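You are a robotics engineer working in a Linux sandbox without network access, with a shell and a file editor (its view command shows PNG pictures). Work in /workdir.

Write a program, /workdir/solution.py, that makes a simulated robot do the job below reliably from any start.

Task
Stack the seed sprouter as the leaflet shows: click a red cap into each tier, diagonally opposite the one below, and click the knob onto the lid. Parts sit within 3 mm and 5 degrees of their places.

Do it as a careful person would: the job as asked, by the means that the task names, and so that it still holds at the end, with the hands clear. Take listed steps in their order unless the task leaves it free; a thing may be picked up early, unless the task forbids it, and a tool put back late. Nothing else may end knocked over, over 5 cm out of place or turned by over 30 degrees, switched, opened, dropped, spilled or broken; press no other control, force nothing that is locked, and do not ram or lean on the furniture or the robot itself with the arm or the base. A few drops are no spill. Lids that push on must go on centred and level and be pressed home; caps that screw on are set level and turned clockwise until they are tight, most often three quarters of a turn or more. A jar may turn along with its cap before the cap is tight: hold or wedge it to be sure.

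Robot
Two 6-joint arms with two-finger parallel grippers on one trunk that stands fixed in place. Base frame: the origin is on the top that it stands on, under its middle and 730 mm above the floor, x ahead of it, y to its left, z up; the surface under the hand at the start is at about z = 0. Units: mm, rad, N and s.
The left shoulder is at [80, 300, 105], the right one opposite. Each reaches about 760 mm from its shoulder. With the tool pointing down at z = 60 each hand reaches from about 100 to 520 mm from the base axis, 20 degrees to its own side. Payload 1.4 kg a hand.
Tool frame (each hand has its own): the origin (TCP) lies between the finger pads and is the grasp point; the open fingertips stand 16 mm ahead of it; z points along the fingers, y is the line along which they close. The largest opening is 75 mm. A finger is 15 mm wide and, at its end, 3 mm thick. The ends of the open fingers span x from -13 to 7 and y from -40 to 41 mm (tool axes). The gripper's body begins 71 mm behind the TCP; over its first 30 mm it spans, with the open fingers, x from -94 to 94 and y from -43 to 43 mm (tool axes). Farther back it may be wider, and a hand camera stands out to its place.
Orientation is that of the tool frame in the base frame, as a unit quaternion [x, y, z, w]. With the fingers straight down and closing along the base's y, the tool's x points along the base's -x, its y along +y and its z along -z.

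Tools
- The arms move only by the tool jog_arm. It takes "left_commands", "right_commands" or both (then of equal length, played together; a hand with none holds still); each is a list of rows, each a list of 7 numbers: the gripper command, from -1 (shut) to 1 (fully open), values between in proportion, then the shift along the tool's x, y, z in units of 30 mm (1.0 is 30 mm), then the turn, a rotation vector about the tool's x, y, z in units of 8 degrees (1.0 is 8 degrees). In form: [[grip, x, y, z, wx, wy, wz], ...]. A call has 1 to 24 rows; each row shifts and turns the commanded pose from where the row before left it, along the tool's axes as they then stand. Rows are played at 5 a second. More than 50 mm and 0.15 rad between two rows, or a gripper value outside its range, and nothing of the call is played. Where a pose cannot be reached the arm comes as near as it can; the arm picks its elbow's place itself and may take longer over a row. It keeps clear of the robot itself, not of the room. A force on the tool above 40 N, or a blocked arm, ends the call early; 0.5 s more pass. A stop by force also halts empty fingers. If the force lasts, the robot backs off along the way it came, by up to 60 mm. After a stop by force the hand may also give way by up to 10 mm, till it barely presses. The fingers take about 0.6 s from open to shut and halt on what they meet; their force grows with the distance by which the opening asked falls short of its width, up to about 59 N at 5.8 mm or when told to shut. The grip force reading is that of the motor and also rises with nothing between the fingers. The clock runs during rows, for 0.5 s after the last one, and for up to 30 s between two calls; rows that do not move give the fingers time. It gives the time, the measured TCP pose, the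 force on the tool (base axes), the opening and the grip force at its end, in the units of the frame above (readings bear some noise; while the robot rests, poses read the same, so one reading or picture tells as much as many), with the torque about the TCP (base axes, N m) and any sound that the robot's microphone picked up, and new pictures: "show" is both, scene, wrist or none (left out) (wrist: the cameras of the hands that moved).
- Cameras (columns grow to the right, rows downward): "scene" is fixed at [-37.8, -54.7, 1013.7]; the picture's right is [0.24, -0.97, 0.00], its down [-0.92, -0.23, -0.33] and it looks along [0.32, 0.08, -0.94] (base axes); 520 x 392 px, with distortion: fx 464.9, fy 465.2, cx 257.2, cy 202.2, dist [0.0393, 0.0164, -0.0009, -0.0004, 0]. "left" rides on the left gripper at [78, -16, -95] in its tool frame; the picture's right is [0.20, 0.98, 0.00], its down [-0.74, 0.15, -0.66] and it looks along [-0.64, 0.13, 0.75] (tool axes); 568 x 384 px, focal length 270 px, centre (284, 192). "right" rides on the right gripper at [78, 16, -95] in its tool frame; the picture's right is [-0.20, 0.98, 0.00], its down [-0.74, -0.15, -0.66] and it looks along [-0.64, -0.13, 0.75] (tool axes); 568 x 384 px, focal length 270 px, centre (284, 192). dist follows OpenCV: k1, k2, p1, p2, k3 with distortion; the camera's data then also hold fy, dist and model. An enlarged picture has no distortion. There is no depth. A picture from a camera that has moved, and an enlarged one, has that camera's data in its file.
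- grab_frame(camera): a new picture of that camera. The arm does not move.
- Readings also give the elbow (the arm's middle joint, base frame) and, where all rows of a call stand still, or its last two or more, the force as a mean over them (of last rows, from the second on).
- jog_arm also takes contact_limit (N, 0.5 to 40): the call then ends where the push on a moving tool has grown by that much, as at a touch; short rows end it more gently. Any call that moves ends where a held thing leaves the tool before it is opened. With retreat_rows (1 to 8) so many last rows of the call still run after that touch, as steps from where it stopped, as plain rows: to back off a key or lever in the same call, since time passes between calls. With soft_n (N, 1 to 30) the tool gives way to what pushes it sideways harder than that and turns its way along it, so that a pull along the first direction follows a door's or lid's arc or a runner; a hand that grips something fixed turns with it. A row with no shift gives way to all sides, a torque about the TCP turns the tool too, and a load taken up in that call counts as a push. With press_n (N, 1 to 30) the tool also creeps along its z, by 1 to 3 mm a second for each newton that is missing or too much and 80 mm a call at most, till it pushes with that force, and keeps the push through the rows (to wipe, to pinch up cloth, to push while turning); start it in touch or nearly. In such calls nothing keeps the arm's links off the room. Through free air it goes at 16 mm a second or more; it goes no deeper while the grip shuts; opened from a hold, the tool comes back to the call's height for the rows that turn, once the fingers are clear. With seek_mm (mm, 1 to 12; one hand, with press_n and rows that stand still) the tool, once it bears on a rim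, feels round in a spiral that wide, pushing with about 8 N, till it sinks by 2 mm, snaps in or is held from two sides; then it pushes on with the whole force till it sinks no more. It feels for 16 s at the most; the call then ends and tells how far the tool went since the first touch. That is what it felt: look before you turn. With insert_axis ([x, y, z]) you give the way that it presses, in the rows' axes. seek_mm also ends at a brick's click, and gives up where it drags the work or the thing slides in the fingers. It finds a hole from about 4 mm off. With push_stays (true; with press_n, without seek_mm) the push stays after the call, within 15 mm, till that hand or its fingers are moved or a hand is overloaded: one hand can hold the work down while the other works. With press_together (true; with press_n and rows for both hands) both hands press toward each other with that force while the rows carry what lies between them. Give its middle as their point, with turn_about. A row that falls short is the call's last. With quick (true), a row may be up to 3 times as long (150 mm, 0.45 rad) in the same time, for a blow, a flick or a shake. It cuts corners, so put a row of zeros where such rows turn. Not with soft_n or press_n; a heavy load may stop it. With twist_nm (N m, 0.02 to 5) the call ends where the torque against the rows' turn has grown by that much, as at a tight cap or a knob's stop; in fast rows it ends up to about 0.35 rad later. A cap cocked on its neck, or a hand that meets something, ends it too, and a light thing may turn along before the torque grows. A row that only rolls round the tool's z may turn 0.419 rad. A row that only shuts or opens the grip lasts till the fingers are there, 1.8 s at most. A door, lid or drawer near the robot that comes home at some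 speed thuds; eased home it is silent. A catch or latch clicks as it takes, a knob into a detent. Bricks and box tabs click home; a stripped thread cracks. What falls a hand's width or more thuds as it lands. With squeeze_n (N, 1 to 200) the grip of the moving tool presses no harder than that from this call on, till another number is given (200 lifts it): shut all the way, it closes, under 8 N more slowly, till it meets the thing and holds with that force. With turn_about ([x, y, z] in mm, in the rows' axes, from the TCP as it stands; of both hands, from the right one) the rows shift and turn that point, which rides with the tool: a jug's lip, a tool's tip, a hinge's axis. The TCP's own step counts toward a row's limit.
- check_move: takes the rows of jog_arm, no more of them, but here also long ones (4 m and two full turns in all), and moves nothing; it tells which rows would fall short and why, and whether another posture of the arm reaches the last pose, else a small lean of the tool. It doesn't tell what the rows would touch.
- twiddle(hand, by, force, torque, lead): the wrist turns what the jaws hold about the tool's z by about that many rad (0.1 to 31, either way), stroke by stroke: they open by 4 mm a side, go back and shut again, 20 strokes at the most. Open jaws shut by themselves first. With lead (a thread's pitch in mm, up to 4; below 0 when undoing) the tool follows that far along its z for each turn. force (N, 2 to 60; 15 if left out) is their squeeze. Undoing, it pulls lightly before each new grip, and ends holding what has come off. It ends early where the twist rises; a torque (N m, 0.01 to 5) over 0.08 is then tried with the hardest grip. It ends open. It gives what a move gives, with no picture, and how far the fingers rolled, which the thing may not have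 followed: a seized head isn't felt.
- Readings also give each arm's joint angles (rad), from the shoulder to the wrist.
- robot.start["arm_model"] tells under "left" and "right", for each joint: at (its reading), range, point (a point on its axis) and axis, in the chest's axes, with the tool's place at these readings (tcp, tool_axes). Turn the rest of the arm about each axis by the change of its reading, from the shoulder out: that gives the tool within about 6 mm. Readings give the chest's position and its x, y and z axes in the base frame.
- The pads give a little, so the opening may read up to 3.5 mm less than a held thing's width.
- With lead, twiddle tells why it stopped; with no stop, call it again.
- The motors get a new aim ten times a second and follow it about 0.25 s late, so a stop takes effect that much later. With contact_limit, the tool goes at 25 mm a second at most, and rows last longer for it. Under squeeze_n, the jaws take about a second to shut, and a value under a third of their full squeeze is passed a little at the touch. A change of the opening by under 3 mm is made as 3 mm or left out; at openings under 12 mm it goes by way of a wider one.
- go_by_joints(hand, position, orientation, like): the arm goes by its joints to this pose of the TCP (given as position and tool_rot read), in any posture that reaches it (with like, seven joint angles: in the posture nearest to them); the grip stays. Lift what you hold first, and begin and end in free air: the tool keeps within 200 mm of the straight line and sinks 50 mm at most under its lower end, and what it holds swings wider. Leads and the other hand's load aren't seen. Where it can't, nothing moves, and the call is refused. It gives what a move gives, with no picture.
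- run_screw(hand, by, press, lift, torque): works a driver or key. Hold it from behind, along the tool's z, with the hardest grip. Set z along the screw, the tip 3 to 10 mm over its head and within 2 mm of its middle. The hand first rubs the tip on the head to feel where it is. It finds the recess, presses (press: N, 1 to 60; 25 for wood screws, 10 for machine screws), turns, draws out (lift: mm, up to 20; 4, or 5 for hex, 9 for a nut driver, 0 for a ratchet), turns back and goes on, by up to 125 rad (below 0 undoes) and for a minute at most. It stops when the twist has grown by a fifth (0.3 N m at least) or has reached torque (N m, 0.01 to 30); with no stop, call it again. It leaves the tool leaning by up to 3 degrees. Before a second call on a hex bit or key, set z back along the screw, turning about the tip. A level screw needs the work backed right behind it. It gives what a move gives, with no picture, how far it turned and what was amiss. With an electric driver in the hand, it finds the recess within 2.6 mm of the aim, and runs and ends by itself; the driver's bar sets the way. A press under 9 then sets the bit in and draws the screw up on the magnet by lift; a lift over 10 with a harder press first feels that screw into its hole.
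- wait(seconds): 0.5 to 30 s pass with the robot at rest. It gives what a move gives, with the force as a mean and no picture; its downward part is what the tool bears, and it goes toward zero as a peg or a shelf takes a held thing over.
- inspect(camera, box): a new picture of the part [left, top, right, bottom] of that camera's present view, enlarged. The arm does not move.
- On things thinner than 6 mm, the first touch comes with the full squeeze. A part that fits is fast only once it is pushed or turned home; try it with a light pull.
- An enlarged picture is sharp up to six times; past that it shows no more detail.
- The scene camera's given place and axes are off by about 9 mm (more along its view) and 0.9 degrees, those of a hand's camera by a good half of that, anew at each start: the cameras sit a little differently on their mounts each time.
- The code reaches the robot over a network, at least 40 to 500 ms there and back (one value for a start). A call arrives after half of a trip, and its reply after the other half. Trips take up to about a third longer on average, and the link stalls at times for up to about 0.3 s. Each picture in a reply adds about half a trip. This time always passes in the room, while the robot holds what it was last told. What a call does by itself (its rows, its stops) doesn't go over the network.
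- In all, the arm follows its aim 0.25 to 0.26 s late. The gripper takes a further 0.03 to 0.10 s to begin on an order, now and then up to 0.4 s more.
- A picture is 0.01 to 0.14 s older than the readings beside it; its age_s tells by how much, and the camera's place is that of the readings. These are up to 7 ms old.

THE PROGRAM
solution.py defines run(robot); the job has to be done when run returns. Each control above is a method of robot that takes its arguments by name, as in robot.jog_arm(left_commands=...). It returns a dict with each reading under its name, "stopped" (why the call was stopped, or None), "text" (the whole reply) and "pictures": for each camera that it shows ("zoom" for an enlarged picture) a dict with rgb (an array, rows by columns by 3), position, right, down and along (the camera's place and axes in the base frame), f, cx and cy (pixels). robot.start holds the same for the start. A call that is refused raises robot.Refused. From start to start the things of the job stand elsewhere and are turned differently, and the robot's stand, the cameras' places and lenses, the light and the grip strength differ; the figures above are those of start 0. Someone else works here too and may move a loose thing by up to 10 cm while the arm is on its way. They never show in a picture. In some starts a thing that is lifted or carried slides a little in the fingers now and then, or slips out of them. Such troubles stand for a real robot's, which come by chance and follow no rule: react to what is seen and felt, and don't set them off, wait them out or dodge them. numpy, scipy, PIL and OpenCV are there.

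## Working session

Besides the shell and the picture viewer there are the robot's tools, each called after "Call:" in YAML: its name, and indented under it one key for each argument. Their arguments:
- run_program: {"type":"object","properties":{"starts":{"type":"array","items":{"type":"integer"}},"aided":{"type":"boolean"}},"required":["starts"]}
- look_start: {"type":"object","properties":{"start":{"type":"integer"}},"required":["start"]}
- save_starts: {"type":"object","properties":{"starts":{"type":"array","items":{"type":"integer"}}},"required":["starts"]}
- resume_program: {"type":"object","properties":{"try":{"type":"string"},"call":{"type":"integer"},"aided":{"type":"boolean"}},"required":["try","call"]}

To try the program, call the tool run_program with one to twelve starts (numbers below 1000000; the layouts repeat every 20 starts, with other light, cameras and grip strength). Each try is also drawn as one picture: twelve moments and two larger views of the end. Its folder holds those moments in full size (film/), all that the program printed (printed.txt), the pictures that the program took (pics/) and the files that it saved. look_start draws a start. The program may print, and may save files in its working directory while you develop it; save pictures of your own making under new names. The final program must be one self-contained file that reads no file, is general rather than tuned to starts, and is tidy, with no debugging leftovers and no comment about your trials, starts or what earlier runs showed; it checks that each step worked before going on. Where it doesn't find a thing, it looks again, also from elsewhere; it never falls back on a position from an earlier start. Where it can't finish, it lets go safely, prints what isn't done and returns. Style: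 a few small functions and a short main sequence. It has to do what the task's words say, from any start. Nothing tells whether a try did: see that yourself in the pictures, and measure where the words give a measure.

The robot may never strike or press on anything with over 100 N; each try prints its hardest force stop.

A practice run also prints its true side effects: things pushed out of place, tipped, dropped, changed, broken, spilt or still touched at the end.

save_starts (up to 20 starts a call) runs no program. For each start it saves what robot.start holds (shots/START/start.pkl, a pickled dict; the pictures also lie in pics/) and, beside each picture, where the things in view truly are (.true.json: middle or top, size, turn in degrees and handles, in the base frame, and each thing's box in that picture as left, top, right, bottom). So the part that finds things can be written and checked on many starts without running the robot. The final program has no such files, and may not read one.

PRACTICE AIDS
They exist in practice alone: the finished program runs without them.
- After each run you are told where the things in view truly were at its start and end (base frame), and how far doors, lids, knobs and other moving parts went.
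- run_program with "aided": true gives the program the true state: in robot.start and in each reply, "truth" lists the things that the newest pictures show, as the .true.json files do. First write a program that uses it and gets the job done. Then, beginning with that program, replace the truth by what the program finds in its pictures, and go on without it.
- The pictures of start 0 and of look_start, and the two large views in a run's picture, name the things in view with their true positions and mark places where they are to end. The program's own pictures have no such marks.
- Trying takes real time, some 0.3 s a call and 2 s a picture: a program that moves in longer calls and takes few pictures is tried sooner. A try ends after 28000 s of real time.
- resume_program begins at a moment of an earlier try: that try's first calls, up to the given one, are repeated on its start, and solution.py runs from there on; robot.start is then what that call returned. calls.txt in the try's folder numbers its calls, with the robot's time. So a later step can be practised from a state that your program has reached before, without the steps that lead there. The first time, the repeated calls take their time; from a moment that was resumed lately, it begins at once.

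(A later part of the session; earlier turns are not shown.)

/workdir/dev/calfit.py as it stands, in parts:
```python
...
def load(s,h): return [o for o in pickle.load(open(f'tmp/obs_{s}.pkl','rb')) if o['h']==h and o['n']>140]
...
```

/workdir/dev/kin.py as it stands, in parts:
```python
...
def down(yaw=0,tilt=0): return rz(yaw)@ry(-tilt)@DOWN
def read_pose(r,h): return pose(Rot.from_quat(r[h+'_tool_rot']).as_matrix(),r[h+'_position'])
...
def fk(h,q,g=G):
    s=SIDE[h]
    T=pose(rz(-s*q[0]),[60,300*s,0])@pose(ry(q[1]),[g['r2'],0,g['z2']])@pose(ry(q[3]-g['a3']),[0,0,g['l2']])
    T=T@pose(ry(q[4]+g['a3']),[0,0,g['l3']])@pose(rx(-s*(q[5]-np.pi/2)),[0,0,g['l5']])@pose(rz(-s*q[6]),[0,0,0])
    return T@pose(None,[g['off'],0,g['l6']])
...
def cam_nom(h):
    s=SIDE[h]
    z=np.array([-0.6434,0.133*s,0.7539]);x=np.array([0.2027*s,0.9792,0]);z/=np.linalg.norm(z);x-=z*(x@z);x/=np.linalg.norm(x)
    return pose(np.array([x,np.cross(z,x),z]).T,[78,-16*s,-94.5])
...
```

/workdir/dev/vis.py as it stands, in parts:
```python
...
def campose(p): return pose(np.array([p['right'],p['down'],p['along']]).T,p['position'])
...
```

View /workdir/tmp/a.png

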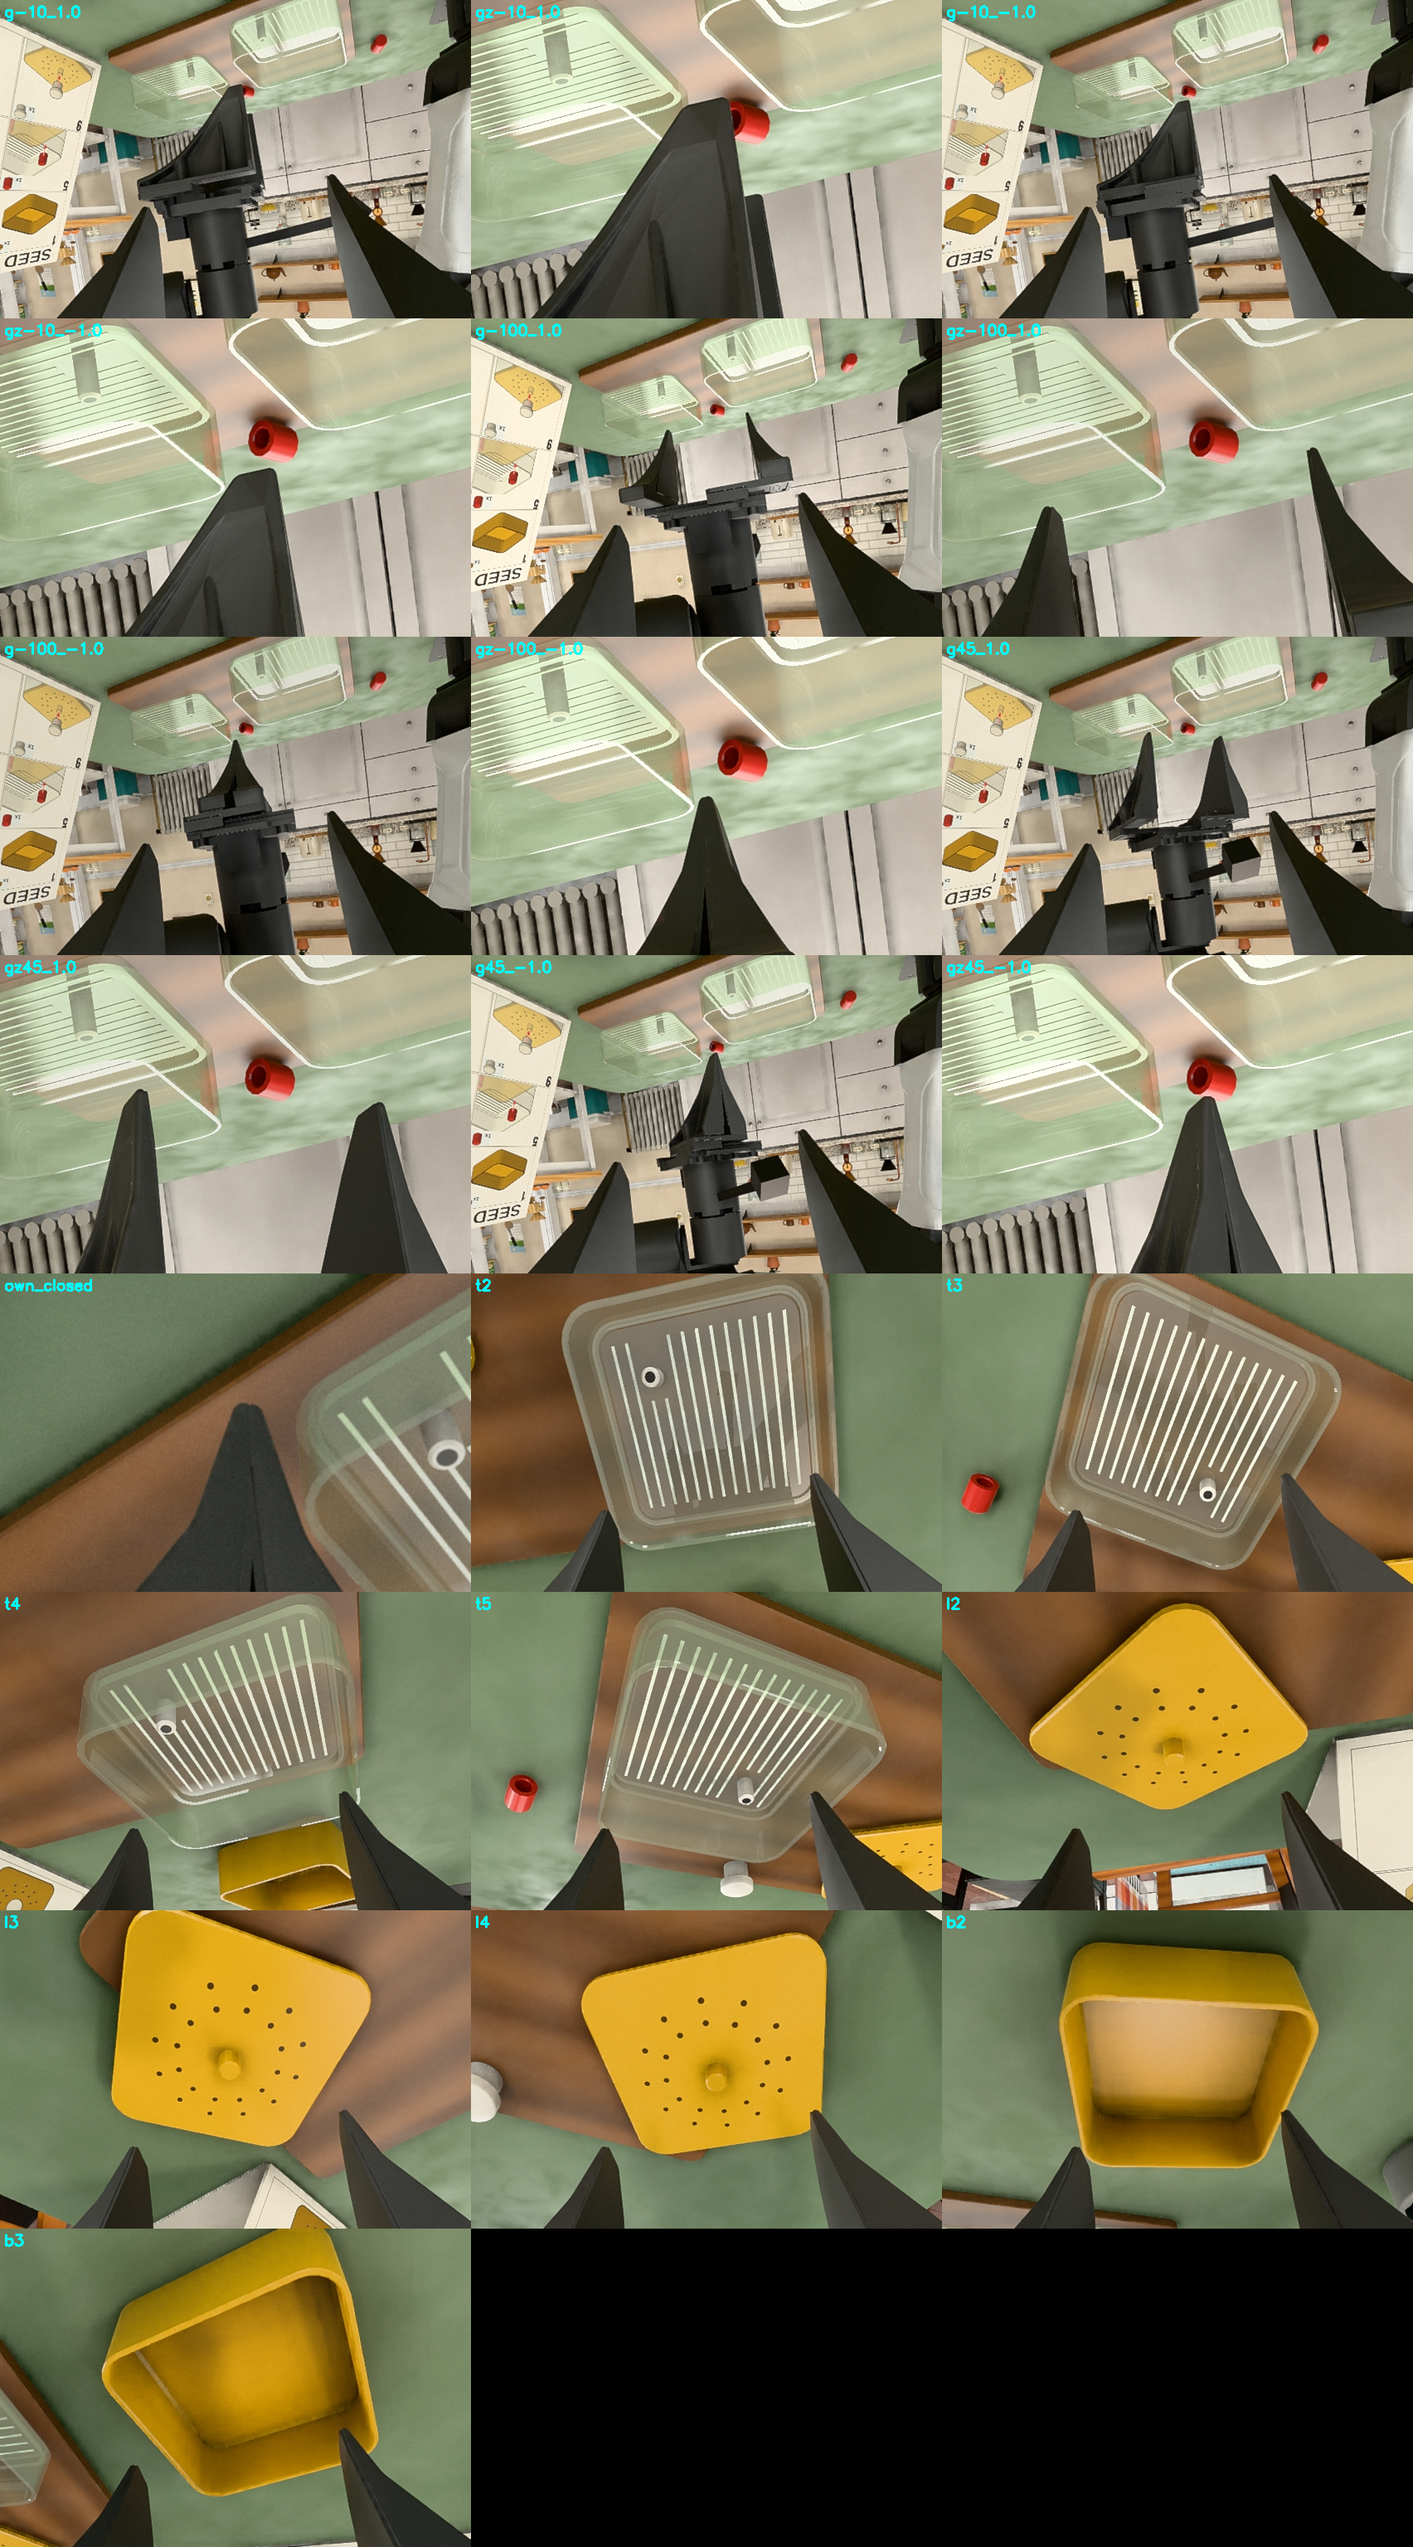

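```bash
cd /workdir; cat > tmp/t.py <<'E'
import json,glob
import numpy as np
for s in range(20):
    th={}
    for f in glob.glob(f'shots/{s}/pics/*.true.json')+glob.glob(f'shots/{s+20}/pics/*.true.json'):
        for t in json.load(open(f))['things']: th[(t['name'],tuple(t['centre']))]=t
    o=[]
    for (n,c),t in sorted(th.items()):
        n={'sprouter base':'B','sprouting tier':'T','sprouter lid':'L','siphon cap':'c','sprouter knob':'k','leaflet':'F','sprouter tray board':'bl','sprouter lid board':'br'}.get(n,n)
        o.append(f"{n}({c[0]:.0f},{c[1]:.0f},{t['foot_top_z'][0]:.0f};{t['yaw']:.0f}"+(f"/{t['tilt']}" if t['tilt'] else '')+")")
    print(s,' '.join(o))
E
python3 tmp/t.py
```

```text
0 F(610,-100,0;-90) c(153,-434,0;52/90) c(193,283,10;-31/90) c(308,329,10;138/90) B(265,-140,0;95) k(437,-391,10;-68) L(417,-275,-1;93/8) br(347,-412,0;-89) bl(331,212,0;-93) T(252,168,10;-93) T(269,-365,10;-89) T(419,230,10;-108)
1 F(610,-100,0;-90) c(218,313,10;-12/90) c(254,-515,8;121/90) c(418,351,-4;141/90) B(304,-58,0;171) k(438,-469,10;128) L(421,-362,10;-94) br(341,-405,0;-94) bl(345,200,0;-90) T(246,120,10;144) T(267,-352,10;-94) T(493,212,10;-57)
2 F(610,0,0;-90) c(172,329,0;55/90) c(179,-381,0;111/90) c(428,379,10;-54/90) B(245,-25,0;151) k(327,-433,10;63) L(485,-312,10;-103) br(347,-314,0;-90) bl(345,300,0;-90) T(268,252,10;-90) T(270,-266,10;-90) T(422,252,10;-90)
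3 c(160,196,0;30/90) c(178,-562,0;-32/90) c(362,-34,0;178/90) B(324,-239,0;-55) k(320,-570,10;-90) L(442,-550,10;19) br(345,-500,0;-90) bl(345,100,0;-90) T(256,-460,10;74) T(259,36,10;-80) T(467,149,10;-12)
4 F(560,-150,0;-90) c(144,200,10;-136/90) c(214,-531,8;158/90) c(281,184,10;-70/90) B(281,-151,0;-52) k(258,-570,0;-167) L(303,-456,10;96) br(283,-432,0;-82) bl(292,145,0;-90) T(101,-539,-1;95/6) T(215,96,10;-90) T(397,181,10;-22)
5 F(612,-14,0;-90) c(155,-349,0;78/90) c(162,389,0;72/90) c(379,402,10;-71/90) B(276,-36,0;15) k(341,-392,10;-124) L(472,-330,10;32) br(345,-300,0;-90) bl(345,300,0;-90) T(268,-252,10;-90) T(268,252,10;-90) T(446,291,10;176)
6 F(610,-100,0;-90) c(174,234,0;-48/90) c(280,-514,10;161/90) c(353,235,10;-177/90) B(346,-162,0;108) k(410,-514,10;167) L(407,-325,10;94) br(345,-400,0;-90) bl(345,200,0;-90) T(261,-402,10;-93) T(268,152,10;-90) T(444,210,10;88)
7 F(550,-202,0;-91) c(141,171,10;-13/90) c(196,-515,8;-173/90) c(321,-7,10;150/90) B(249,-162,0;-25) k(273,-589,10;-144) L(410,-510,10;173) br(273,-481,0;-93) bl(280,96,0;-90) T(94,-583,-1;10/8) T(202,48,10;-90) T(351,95,10;88)
8 F(610,0,0;-90) c(179,-376,0;150/90) c(222,371,10;-178/90) c(305,411,10;173/90) B(301,-32,0;-40) k(345,-405,10;31) L(428,-268,10;83) br(345,-300,0;-90) bl(325,309,0;-78) T(249,261,10;-76) T(268,-252,10;-90) T(451,362,10;161)
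9 F(610,-150,0;-90) c(174,-501,0;12/90) c(199,224,10;-20/90) c(308,262,10;171/90) B(288,-172,0;-9) k(414,-535,10;-57) L(422,-402,10;-90) br(345,-450,0;-90) bl(342,159,0;-91) T(255,79,10;20) T(276,-459,10;-81) T(418,225,10;175)
10 F(610,-200,0;-90) c(154,-555,0;-121/90) c(204,161,10;-19/90) c(386,148,10;-90/90) B(230,-228,0;12) k(322,-589,10;-116) L(400,-478,10;-93) br(321,-522,0;-93) bl(334,76,0;-92) T(246,-470,10;-93) T(256,31,10;-92) T(410,26,10;-92)
11 F(510,-200,0;-90) c(114,164,8;-136/90) c(133,-601,8;139/90) c(310,0,8;113/90) B(270,-176,0;-41) k(220,-632,0;114) L(336,-505,10;-85) br(245,-500,0;-90) bl(245,100,0;-90) T(168,-452,10;-90) T(168,52,10;-90) T(374,94,10;-180)
12 F(610,0,0;-90) c(149,-331,0;-58/90) c(428,239,10;30/90) B(245,-27,0;-36) k(392,-374,10;-155) L(418,-227,10;-2) br(331,-294,0;-88) bl(345,300,0;-90) T(249,255,10;13) T(256,-363,10;2) T(421,354,10;-13)
13 F(606,-81,0;-91) c(214,-516,10;-80/90) c(249,290,10;71/90) c(361,324,10;97/90) B(286,-90,0;130) k(357,-515,10;15) L(487,-462,10;-145) br(341,-445,0;-93) bl(331,226,0;-94) T(250,184,10;-94) T(266,-393,10;-93) T(466,230,10;107)
14 F(610,0,0;-90) c(163,-373,0;22/90) c(167,365,0;108/90) c(359,403,10;-120/90) B(243,-27,0;-127) k(448,-127,0;141/180) L(460,-339,10;-165) br(345,-300,0;-90) bl(345,300,0;-90) T(259,226,10;-117) T(268,-252,10;-90) T(462,314,10;1)
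15 herb pot board(250,-399,-235;-90) F(610,0,0;-90) c(160,-411,-2;92/90) c(204,332,8;-23/90) c(365,418,-2;-32/90) B(341,-43,0;134) k(320,-418,10;-86) L(518,-305,-1;-14/7) L(519,-305,-1;-13/7) br(348,-306,0;-90) bl(339,283,0;-88) T(251,228,10;11) T(272,-257,10;-90) T(494,304,-2;-12/8)
16 carousel finial(462,-469,-225;-90) cloche(250,-454,-225;-90) cloche(345,-454,-225;-90) herb pot board(250,-399,-235;-90) F(610,0,0;-90) c(186,-406,0;-176/58) c(245,441,0;106/90) c(351,433,0;-2/90) B(255,2,0;178) k(282,-516,-10;166/77) L(457,-343,10;-47) br(342,-299,0;-87) bl(339,301,0;-89) T(238,311,10;79) T(263,-255,10;-87) T(459,347,10;115)
17 c(184,198,10;-1/90) c(249,-504,10;90/90) c(389,251,10;59/90) B(304,-180,0;-67) k(387,-587,-4;-177/77) L(457,-461,10;22) br(332,-452,0;-88) bl(324,135,0;-90) T(248,87,10;-90) T(254,-407,10;-88) T(402,88,10;-90)
18 F(560,-200,0;-90) c(109,-528,0;-30/90) c(159,234,10;82/90) c(410,112,10;99/90) B(298,-275,0;-36) k(354,-508,10;6) L(380,-621,10;83) br(301,-568,0;-86) bl(288,123,0;-94) T(208,81,10;-94) T(221,-525,10;-86) T(354,13,10;165)
19 F(560,-50,0;-90) c(113,-441,0;-84/90) c(151,392,0;50) c(347,338,10;-15/90) B(236,-147,0;-113) k(361,-456,10;32) L(392,-351,10;-90) br(315,-399,0;-90) bl(290,257,0;-88) T(215,205,10;-88) T(238,-350,10;-90) T(369,212,10;-88)
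```

```bash
mkdir -p /workdir/src; cd /workdir; cat > src/a_geom.py <<'E'
"""Stacks a seed sprouter: three tiers with a siphon cap each, the lid and its knob.

Poses are 4 x 4 matrices in mm, often in batches. A part's frame has its origin in the
middle of its underside. Everything is found and measured with the two hand cameras.
"""
import cv2
import numpy as np
from numpy import pi, radians
from numpy.linalg import inv, norm
from scipy import ndimage
from scipy.optimize import least_squares
from scipy.sparse.csgraph import dijkstra
from scipy.spatial.transform import Rotation


class Trouble(Exception):
    """A step did not work."""


# ---------------------------------------------------------------- geometry

def move(x=0, y=0, z=0):
    shift = np.stack(np.broadcast_arrays(x, y, z), -1)
    pose = np.tile(np.eye(4), shift.shape[:-1] + (1, 1))
    pose[..., :3, 3] = shift
    return pose


def turn(axis, angle):
    i, j = {'x': (1, 2), 'y': (2, 0), 'z': (0, 1)}[axis]
    pose = np.tile(np.eye(4), np.shape(angle) + (1, 1))
    pose[..., i, i] = pose[..., j, j] = np.cos(angle)
    pose[..., j, i] = np.sin(angle)
    pose[..., i, j] = -np.sin(angle)
    return pose


def twist(step):
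    """The pose for a shift and a rotation vector."""
    pose = np.eye(4)
    pose[:3, :3] = cv2.Rodrigues(np.array(step[3:], float))[0]
    pose[:3, 3] = step[:3]
    return pose


def untwist(pose):
    return np.r_[pose[:3, 3], Rotation.from_matrix(pose[:3, :3]).as_rotvec()]


def apply(pose, points):
    return np.asarray(points, float) @ np.swapaxes(pose[..., :3, :3], -1, -2) + (
        pose[..., None, :3, 3] if pose.ndim > 2 else pose[:3, 3])


def grid(*axes):
    return [a.ravel() for a in np.meshgrid(*axes, indexing='ij')]


def heading(pose):
    return np.arctan2(pose[..., 1, 0], pose[..., 0, 0])


def lean(pose):
    """Angle between a pose's z and the vertical."""
    return np.arccos(np.clip(pose[..., 2, 2], -1, 1))


def levelled(pose):
    return move(*pose[:3, 3]) @ turn('z', heading(pose))


def pointing_down(yaw, tilt):
    """Tool orientation with the camera looking toward yaw; tilt swings the fingers that way."""
    return turn('z', yaw) @ turn('y', pi - np.asarray(tilt))


# ---------------------------------------------------------------- arm kinematics

SIDES = {'left': 1, 'right': -1}
SHOULDER, UPPER, FORE, BEND, NECK, HAND = (20, 0, 104.9), 264, 252.2, 0.2402, 73.9, (44, 0, 166.4)
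LOW = np.array([-2.583, -1.535, 0.035, -1.535, 0.035, -2.059])
HIGH = np.array([3.019, 2.059, 3.054, 1.535, 3.106, 2.059])
STICTION = np.array([4, 7, 9, 6, 7, 7]) * 1e-3


def links(side, joints):
    """Frames of the upper arm, forearm, wrist and tool."""
    a, b, c, d, e, f = np.moveaxis(np.asarray(joints), -1, 0)
    upper = move(60, 300 * side) @ turn('z', -side * a) @ move(*SHOULDER) @ turn('y', b)
    fore = upper @ move(z=UPPER) @ turn('y', c - BEND)
    wrist = fore @ move(z=FORE) @ turn('y', d + BEND)
    tool = wrist @ move(z=NECK) @ turn('x', side * (pi / 2 - e)) @ turn('z', -side * f) @ move(*HAND)
    return upper, fore, wrist, tool


def forward(side, joints):
    return links(side, joints)[-1]


def inverse(side, tool):
    """Joints for a tool pose; NaN where it is out of reach."""
    x, y, z = np.moveaxis(tool[..., :3, 3] - tool[..., :3, :3] @ HAND - [60, 300 * side, SHOULDER[2]], -1, 0)
    swing = np.arctan2(y, x)
    local = turn('z', -swing) @ tool
    pitch = np.arctan2(local[..., 0, 2], local[..., 2, 2]) % (2 * pi)
    sway = -np.arcsin(np.clip(local[..., 1, 2], -1, 1))
    roll = heading(turn('x', -sway) @ turn('y', -pitch) @ local)
    out, up = np.hypot(x, y) - SHOULDER[0] - NECK * np.sin(pitch), z - NECK * np.cos(pitch)
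    cos = (out ** 2 + up ** 2 - UPPER ** 2 - FORE ** 2) / (2 * UPPER * FORE)
    elbow = np.arccos(np.where(np.abs(cos) < 1, cos, np.nan))
    lift = np.arctan2(out, up) - np.arctan2(FORE * np.sin(elbow), UPPER + FORE * cos)
    return np.stack([-side * swing, lift, elbow + BEND, pitch - lift - elbow - BEND,
                     pi / 2 - side * sway, -side * roll], -1)


def slack(joints):
    """How far the nearest joint is from its stop."""
    return np.nan_to_num(np.minimum(joints - LOW, HIGH - joints).min(-1), nan=-1)

E
cat > tmp/t.py <<'E'
import sys;sys.path+=['dev','src']
import kin,numpy as np
from a_geom import *
rng=np.random.default_rng(0)
for h,s in SIDES.items():
    q=rng.uniform([-1,0,1,-1,1,-2],[1,1,2,1.5,2,2],(5,6))
    T=forward(s,q)
    print(np.abs(T[0]-kin.fk(h,np.insert(q[0],2,0))).max(),np.abs(inverse(s,T)-q).max())
print(np.abs(pointing_down(.3,.2)[:3,:3]-kin.down(.3,.2)).max())
import time;t=time.time();q=inverse(1,forward(1,rng.uniform([-1,0,1,-1,1,-2],[1,1,2,1.5,2,2],(5000,6))));print(time.time()-t)
print(apply(T,np.zeros((3,3))).shape,apply(T[0],[1,2,3]))
E
python3 tmp/t.py; grep -n "Refused\|refus" -r runs/*/printed.txt | head; sed -n 1,60p dev/e4.py; head -30 runs/008_start5/calls.txt
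```

```text
2.2737367544323206e-13 1.1102230246251565e-15
1.1368683772161603e-13 6.661338147750939e-16
3.0531133177191805e-16
0.007840156555175781
(5, 3, 3) [ 548.11977409 -130.2331127   227.96196352]
runs/002_start3/printed.txt:1:['Refused', 'start']
runs/003_start5/printed.txt:28:refused -46 is not a number from 0 to 384
runs/003_start5/printed.txt:30:refused -20 is not a number from 0 to 384
def run(robot):
    np.set_printoptions(linewidth=200,suppress=True)
    rng=np.random.default_rng(1);h='right';a=SArm(robot,h);J=[0,1,3,4,5,6]
    T0=pose(down(0.6,0.25),[300,-100,130]);jgo(a,T0)
    def send(q,mode):
        N=fk(h,q)
        if mode=='gbj': a.r=robot.go_by_joints(hand=h,position=N[:3,3].tolist(),orientation=Rot.from_matrix(N[:3,:3]).as_quat().tolist(),like=q.tolist())
        else: a.jog(rows_between(a.cmd,N,1.)+[[1,0,0,0,0,0,0]]*(3 if mode=='jog3' else 0))
        a.cmd=N
        return ik(h,read_pose(a.r,h))
    tg=[T0@pose(None,rng.normal(0,3,3)) for i in range(8)]
    def err(T): return (read_pose(a.r,h)[:3,3]-T[:3,3])
    band=np.array([4,7,0,9,6,7,7])*1e-3
    for mode,law in (('gbj','dead'),('jog','dead'),('gbj','cart'),('jog','cart'),('jog3','cart')):
        q=ik(h,read_pose(a.r,h));bias=np.zeros(7);E=[]
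        for T in tg:
            qt=ik(h,T);es=[]
            for it in range(6):
                d=qt-q
                if law=='dead' or it==0:
                    u=bias+band*np.tanh(d/1.5e-3)
                    q=send(qt+u,mode);bias+=0.4*(qt-q)
                else:
                    q=send(ik(h,pose(None,-0.8*err(T))@a.cmd),mode)
                es.append(float(np.linalg.norm(err(T))))
            E.append(es)
        E=np.array(E);print(mode,law,'mean',E.mean(0).round(2),'best so far',np.minimum.accumulate(E,1).mean(0).round(2),(bias*1e3).round(0))
1 2.5 s jog_arm
2 3.5 s go_by_joints
3 4.5 s go_by_joints
4 5.5 s go_by_joints
5 6.5 s go_by_joints
6 7.5 s go_by_joints
7 8.4 s go_by_joints
8 9.4 s go_by_joints
9 10.4 s go_by_joints
10 11.4 s go_by_joints
11 12.3 s go_by_joints
12 13.3 s go_by_joints
13 14.2 s go_by_joints
14 15.2 s go_by_joints
15 16.2 s go_by_joints
16 17.2 s go_by_joints
17 18.2 s go_by_joints
18 19.1 s go_by_joints
19 20.1 s go_by_joints
20 21.1 s go_by_joints
21 22.0 s go_by_joints
22 23.1 s go_by_joints
23 24.1 s go_by_joints
24 25.1 s go_by_joints
25 26.0 s go_by_joints
26 27.1 s go_by_joints
27 28.1 s go_by_joints
28 29.0 s go_by_joints
29 29.9 s go_by_joints
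30 30.9 s go_by_joints
```

```bash
cd /workdir; cat > tmp/t.py <<'E'
import sys;sys.path+=['dev','src']
import kin,numpy as np
from a_geom import *
np.set_printoptions(precision=2,suppress=True,linewidth=200)
rng=np.random.default_rng(0)
for h,s in SIDES.items():
  C=kin.cam_nom(h)
  q=rng.uniform(LOW+.1,HIGH-.1,(400000,6));q[:,0]=0
  T=forward(s,q);K=T@C
  ray=K[:,:3,:3]@np.array([0,-0.25,1])/1.03
  p=K[:,:3,3];X=p-ray*(p[:,2]/ray[:,2])[:,None]
  r=np.hypot(X[:,0]-60,X[:,1]-300*s);rc=np.hypot(T[:,0,3]-60,T[:,1,3]-300*s)
  for lo,hi in ((100,200),(200,300),(300,400),(400,500)):
    for ang in (10,20):
      ok=(ray[:,2]<-np.cos(radians(ang)))&(r>lo)&(r<hi)&(T[:,2,3]>150)
      i=np.where(ok)[0];i=i[np.argsort(-p[i,2])[:2]]
      for j in i: print(h,lo,ang,q[j],'cam',p[j]-[60,300*s,0],'tcp',T[j,:3,3]-[60,300*s,0],'X',X[j,:2]-[60,300*s],'right',K[j,:3,0])
  break
E
python3 tmp/t.py
```

```text
left 100 10 [ 0.   -0.65  2.27  1.41  1.12  1.95] cam [ 177.59 -128.27  279.93] tcp [ 147.24 -109.9   161.56] X [ 138.47 -142.37] right [-0.86 -0.49  0.14]
left 100 20 [ 0.   -0.65  2.27  1.41  1.12  1.95] cam [ 177.59 -128.27  279.93] tcp [ 147.24 -109.9   161.56] X [ 138.47 -142.37] right [-0.86 -0.49  0.14]
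left 100 20 [ 0.   -0.6   2.17  1.4   1.29  1.32] cam [ 119.18 -137.41  273.13] tcp [142.11 -87.41 162.47] X [172.45 -84.33] right [-0.98  0.04 -0.18]
left 200 10 [ 0.   -0.35  1.96  1.36  1.26  1.91] cam [ 249.95 -126.29  306.92] tcp [228.52 -90.23 190.68] X [229.88 -95.87] right [-0.87 -0.49  0.01]
left 200 10 [ 0.   -0.75  2.2   1.41  1.19  1.76] cam [ 140.21 -135.09  303.44] tcp [ 142.32 -102.11  184.36] X [ 171.   -117.66] right [-0.93 -0.36 -0.11]
left 200 20 [ 0.   -0.48  1.96  1.4   0.95  1.93] cam [ 210.24 -129.93  369.26] tcp [ 199.39 -130.55  246.17] X [ 214.83 -208.84] right [-0.9  -0.44  0.08]
left 200 20 [ 0.   -0.71  2.05  1.29  1.17  1.88] cam [ 166.4  -130.66  359.23] tcp [ 187.59 -103.76  240.49] X [ 269.89 -124.81] right [-0.86 -0.45 -0.25]
left 300 10 [ 0.   -0.21  1.76  1.38  1.11  1.96] cam [ 288.17 -127.74  350.42] tcp [ 268.05 -110.24  229.76] X [ 270.11 -147.42] right [-0.86 -0.5   0.07]
left 300 10 [0.   0.14 1.46 1.42 1.05 1.64] cam [ 335.15 -140.46  347.86] tcp [ 328.93 -120.84  226.01] X [ 335.58 -162.35] right [-0.97 -0.23  0.01]
left 300 20 [ 0.   -0.24  1.71  1.43  2.2  -1.82] cam [223.02 141.15 389.75] tcp [248.93 132.12 269.26] X [310.5  203.57] right [ 0.98 -0.03  0.21]
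left 300 20 [ 0.   -0.34  1.88  1.18  0.93  1.83] cam [ 243.52 -134.41  382.44] tcp [ 259.57 -133.4   259.92] X [ 325.71 -215.87] right [-0.93 -0.36 -0.12]
left 400 10 [0.   0.41 1.14 1.32 1.06 1.83] cam [ 437.07 -134.46  345.41] tcp [ 434.85 -117.86  222.98] X [ 461.42 -160.75] right [-0.92 -0.39 -0.04]
left 400 10 [ 0.    0.38  1.18  1.41  2.08 -1.84] cam [392.49 141.39 340.59] tcp [408.39 117.8  220.33] X [442.68 153.73] right [ 0.99 -0.06  0.14]
left 400 20 [0.   0.03 1.44 1.42 0.81 1.9 ] cam [ 330.5  -129.39  419.19] tcp [ 320.49 -144.38  296.94] X [ 333.64 -274.33] right [-0.92 -0.37  0.12]
left 400 20 [0.   0.13 1.25 1.3  1.16 1.76] cam [ 360.72 -135.83  403.96] tcp [ 384.91 -105.82  286.55] X [ 478.65 -122.59] right [-0.9  -0.35 -0.27]
```

```bash
cd /workdir; cat > tmp/t.py <<'E'
import sys;sys.path+=['dev','src']
import kin,vis,numpy as np,pickle
from a_geom import *
np.set_printoptions(precision=3,suppress=True,linewidth=200)
for s in range(0,40,3):
    r=pickle.load(open(f'shots/{s}/start.pkl','rb'))
    for h in SIDES:
        p=r['pictures'][h];M=inv(kin.read_pose(r,h))@vis.campose(p)
        print(s,h,untwist(inv(kin.cam_nom(h))@M),{k:v for k,v in p.items() if k not in('rgb','position','right','down','along')},p['rgb'].shape,r['chest position'])
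print(r.keys())
E
python3 tmp/t.py; cat runs/004_start5/printed.txt | tail -12 | cut -c1-400
```

```text
0 left [-0.507  0.54   0.401  0.    -0.    -0.001] {'f': 270.3, 'cx': 284.0, 'cy': 192.0, 'age_s': 0.094} (384, 568, 3) [-0.0, -0.1, 104.9]
0 right [ 2.279  0.363  0.088 -0.    -0.     0.001] {'f': 270.3, 'cx': 284.0, 'cy': 192.0, 'age_s': 0.091} (384, 568, 3) [-0.0, -0.1, 104.9]
3 left [-0.08   0.179  0.69  -0.002  0.001 -0.001] {'f': 270.3, 'cx': 284.0, 'cy': 192.0, 'age_s': 0.031} (384, 568, 3) [0.1, -0.1, 104.9]
3 right [ 1.949 -0.579 -0.73  -0.    -0.001  0.001] {'f': 270.3, 'cx': 284.0, 'cy': 192.0, 'age_s': 0.024} (384, 568, 3) [0.1, -0.1, 104.9]
6 left [-0.421 -0.042  0.171 -0.     0.     0.001] {'f': 270.3, 'cx': 284.0, 'cy': 192.0, 'age_s': 0.041} (384, 568, 3) [-0.2, 0.0, 105.0]
6 right [ 0.263  1.19   1.109 -0.001 -0.001 -0.001] {'f': 270.3, 'cx': 284.0, 'cy': 192.0, 'age_s': 0.023} (384, 568, 3) [-0.2, 0.0, 105.0]
9 left [-0.434 -0.393  0.506 -0.001 -0.001 -0.002] {'f': 270.3, 'cx': 284.0, 'cy': 192.0, 'age_s': 0.099} (384, 568, 3) [0.0, -0.1, 105.1]
9 right [-0.466  1.778  1.172  0.001  0.001 -0.001] {'f': 270.3, 'cx': 284.0, 'cy': 192.0, 'age_s': 0.102} (384, 568, 3) [0.0, -0.1, 105.1]
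12 left [ 0.242 -0.104  0.576 -0.001  0.     0.   ] {'f': 270.3, 'cx': 284.0, 'cy': 192.0, 'age_s': 0.117} (384, 568, 3) [-0.1, -0.0, 105.1]
12 right [-0.213 -1.264 -1.385 -0.     0.     0.001] {'f': 270.3, 'cx': 284.0, 'cy': 192.0, 'age_s': 0.13} (384, 568, 3) [-0.1, -0.0, 105.1]
15 left [-0.527  0.004  0.479 -0.    -0.001 -0.002] {'f': 270.3, 'cx': 284.0, 'cy': 192.0, 'age_s': 0.114} (384, 568, 3) [-0.0, -0.2, 105.0]
15 right [ 0.687  1.718  1.366 -0.001 -0.001  0.   ] {'f': 270.3, 'cx': 284.0, 'cy': 192.0, 'age_s': 0.12} (384, 568, 3) [-0.0, -0.2, 105.0]
18 left [-0.294 -0.37  -0.39  -0.    -0.001  0.   ] {'f': 270.3, 'cx': 284.0, 'cy': 192.0, 'age_s': 0.05} (384, 568, 3) [0.0, 0.0, 105.1]
18 right [-2.218  0.48   0.009 -0.    -0.001 -0.001] {'f': 270.3, 'cx': 284.0, 'cy': 192.0, 'age_s': 0.02} (384, 568, 3) [0.0, 0.0, 105.1]
21 left [-1.043  0.202  0.26   0.002  0.     0.001] {'f': 270.3, 'cx': 284.0, 'cy': 192.0, 'age_s': 0.108} (384, 568, 3) [-0.0, 0.1, 104.9]
21 right [ 1.665  1.201  1.3    0.001 -0.001  0.   ] {'f': 270.3, 'cx': 284.0, 'cy': 192.0, 'age_s': 0.093} (384, 568, 3) [-0.0, 0.1, 104.9]
24 left [-0.4    0.071  0.493 -0.001  0.001 -0.003] {'f': 270.3, 'cx': 284.0, 'cy': 192.0, 'age_s': 0.035} (384, 568, 3) [0.2, 0.1, 105.1]
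24 right [ 0.726  1.214  0.45   0.001  0.003 -0.002] {'f': 270.3, 'cx': 284.0, 'cy': 192.0, 'age_s': 0.049} (384, 568, 3) [0.2, 0.1, 105.1]
27 left [ 0.374 -0.48  -0.044 -0.002  0.002  0.001] {'f': 270.3, 'cx': 284.0, 'cy': 192.0, 'age_s': 0.042} (384, 568, 3) [-0.0, -0.1, 104.9]
27 right [-0.934 -0.32  -0.131 -0.001  0.002 -0.   ] {'f': 270.3, 'cx': 284.0, 'cy': 192.0, 'age_s': 0.026} (384, 568, 3) [-0.0, -0.1, 104.9]
30 left [-0.194  0.084  0.544 -0.    -0.001  0.001] {'f': 270.3, 'cx': 284.0, 'cy': 192.0, 'age_s': 0.052} (384, 568, 3) [0.1, 0.1, 105.0]
30 right [ 1.423 -0.515 -0.259 -0.001 -0.001  0.   ] {'f': 270.3, 'cx': 284.0, 'cy': 192.0, 'age_s': 0.05} (384, 568, 3) [0.1, 0.1, 105.0]
33 left [-0.354  0.25   0.359  0.002  0.002 -0.001] {'f': 270.3, 'cx': 284.0, 'cy': 192.0, 'age_s': 0.02} (384, 568, 3) [0.0, 0.1, 105.2]
33 right [ 1.541 -0.419 -0.037  0.002  0.001 -0.   ] {'f': 270.3, 'cx': 284.0, 'cy': 192.0, 'age_s': 0.035} (384, 568, 3) [0.0, 0.1, 105.2]
36 left [-0.155 -0.157  0.54  -0.001  0.002 -0.001] {'f': 270.3, 'cx': 284.0, 'cy': 192.0, 'age_s': 0.043} (384, 568, 3) [0.1, -0.2, 104.9]
36 right [ 1.102 -0.45  -0.297  0.     0.002 -0.   ] {'f': 270.3, 'cx': 284.0, 'cy': 192.0, 'age_s': 0.039} (384, 568, 3) [0.1, -0.2, 104.9]
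39 left [-0.383  0.162  0.245  0.001 -0.002  0.   ] {'f': 270.3, 'cx': 284.0, 'cy': 192.0, 'age_s': 0.025} (384, 568, 3) [-0.0, 0.0, 105.0]
39 right [0.938 0.971 0.715 0.001 0.001 0.002] {'f': 270.3, 'cx': 284.0, 'cy': 192.0, 'age_s': 0.034} (384, 568, 3) [-0.0, 0.0, 105.0]
dict_keys(['stopped', 'text', 'time', 'left_position', 'left_tool_rot', 'left_ft_force', 'left_moment', 'left_width', 'left_gripper_force', 'left_joint angles', 'left_elbow', 'right_position', 'right_tool_rot', 'right_ft_force', 'right_moment', 'right_width', 'right_gripper_force', 'right_joint angles', 'right_elbow', 'chest position', 'chest axes', 'pictures', 'arm_model'])
right t 66.8 cmd [ 256.4 -305.   116.9] err [-0.8 -0.4  0.6] [-0.6  0.2  0.2] F [1.1, 0.0, -0.4] q [-0.175, -0.298, 0.0, 2.094, 1.349, 1.145, -1.571] None
right t 75.5 cmd [ 246.9 -211.   121.2] err [-3.1 -0.1 -1.6] [0.4 0.6 0.2] F [-0.3, -0.1, -0.1] q [0.517, -0.26, 0.0, 2.051, 1.351, 1.908, 1.56] None
right t 80.3 cmd [ 300. -300.  170.] err [-4.6 -0.1 -3.1] [-0.3  0.9 -0.3] F [-2.0, 0.7, -0.8] q [0.003, -0.22, 0.0, 1.843, 1.234, 1.578, 0.007] None
UNREACHABLE [ 480.29130302 -327.76042302  128.34991808] None
right t 82.7 cmd [ 410.  -327.8  108.8] err [1.2 1.1 6.2] [-0.2 -0.2 -0.2] F [-0.2, -1.0, -0.4] q [-0.086, -0.007, 0.0, 1.913, 0.709, 1.532, -0.073] None
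right t 86.4 cmd [ 455.8 -353.6  124.8] err [-2.3  0.9  1.6] [-0.3 -0.3 -0.2] F [-1.5, 0.3, -1.1] q [-0.098, 0.497, 0.0, 1.175, 1.389, 1.415, -1.136] None
right t 92.3 cmd [ 459.6 -304.1  124.8] err [-1.5  0.3  1.5] [ 0.5 -0.1  0.5] F [-0.6, -0.8, 0.4] q [-0.044, 0.511, 0.0, 1.155, 1.379, 1.71, 0.99] None
right t 96.8 cmd [ 300. -200.  170.] err [ 1.8 -1.6  0.1] [-0.1  0.2 -0.9] F [-0.1, 0.4, 1.9] q [0.398, -0.124, 0.0, 1.751, 1.244, 1.689, 0.398] None
UNREACHABLE [283.94199202 -21.76113264 140.07215649] [0.88915208 0.90171939 0.         0.53524155 1.96639713 1.56652924
 0.01592576]
right t 101.6 cmd [295.2 -75.4 132.7] err [ 0.  -2.4  0.9] [-0.3 -0.3 -0.5] F [-1.1, -0.6, -1.1] q [0.759, 0.176, 0.0, 1.578, 1.321, 1.325, -1.318] None
right t 108.7 cmd [232.3 -32.9 132.7] err [ 0.4  0.5 -0.4] [-0.3  0.6  0.4] F [1.0, 1.2, -0.1] q [0.995, 0.145, 0.0, 1.621, 1.241, 1.782, 0.972] None
```

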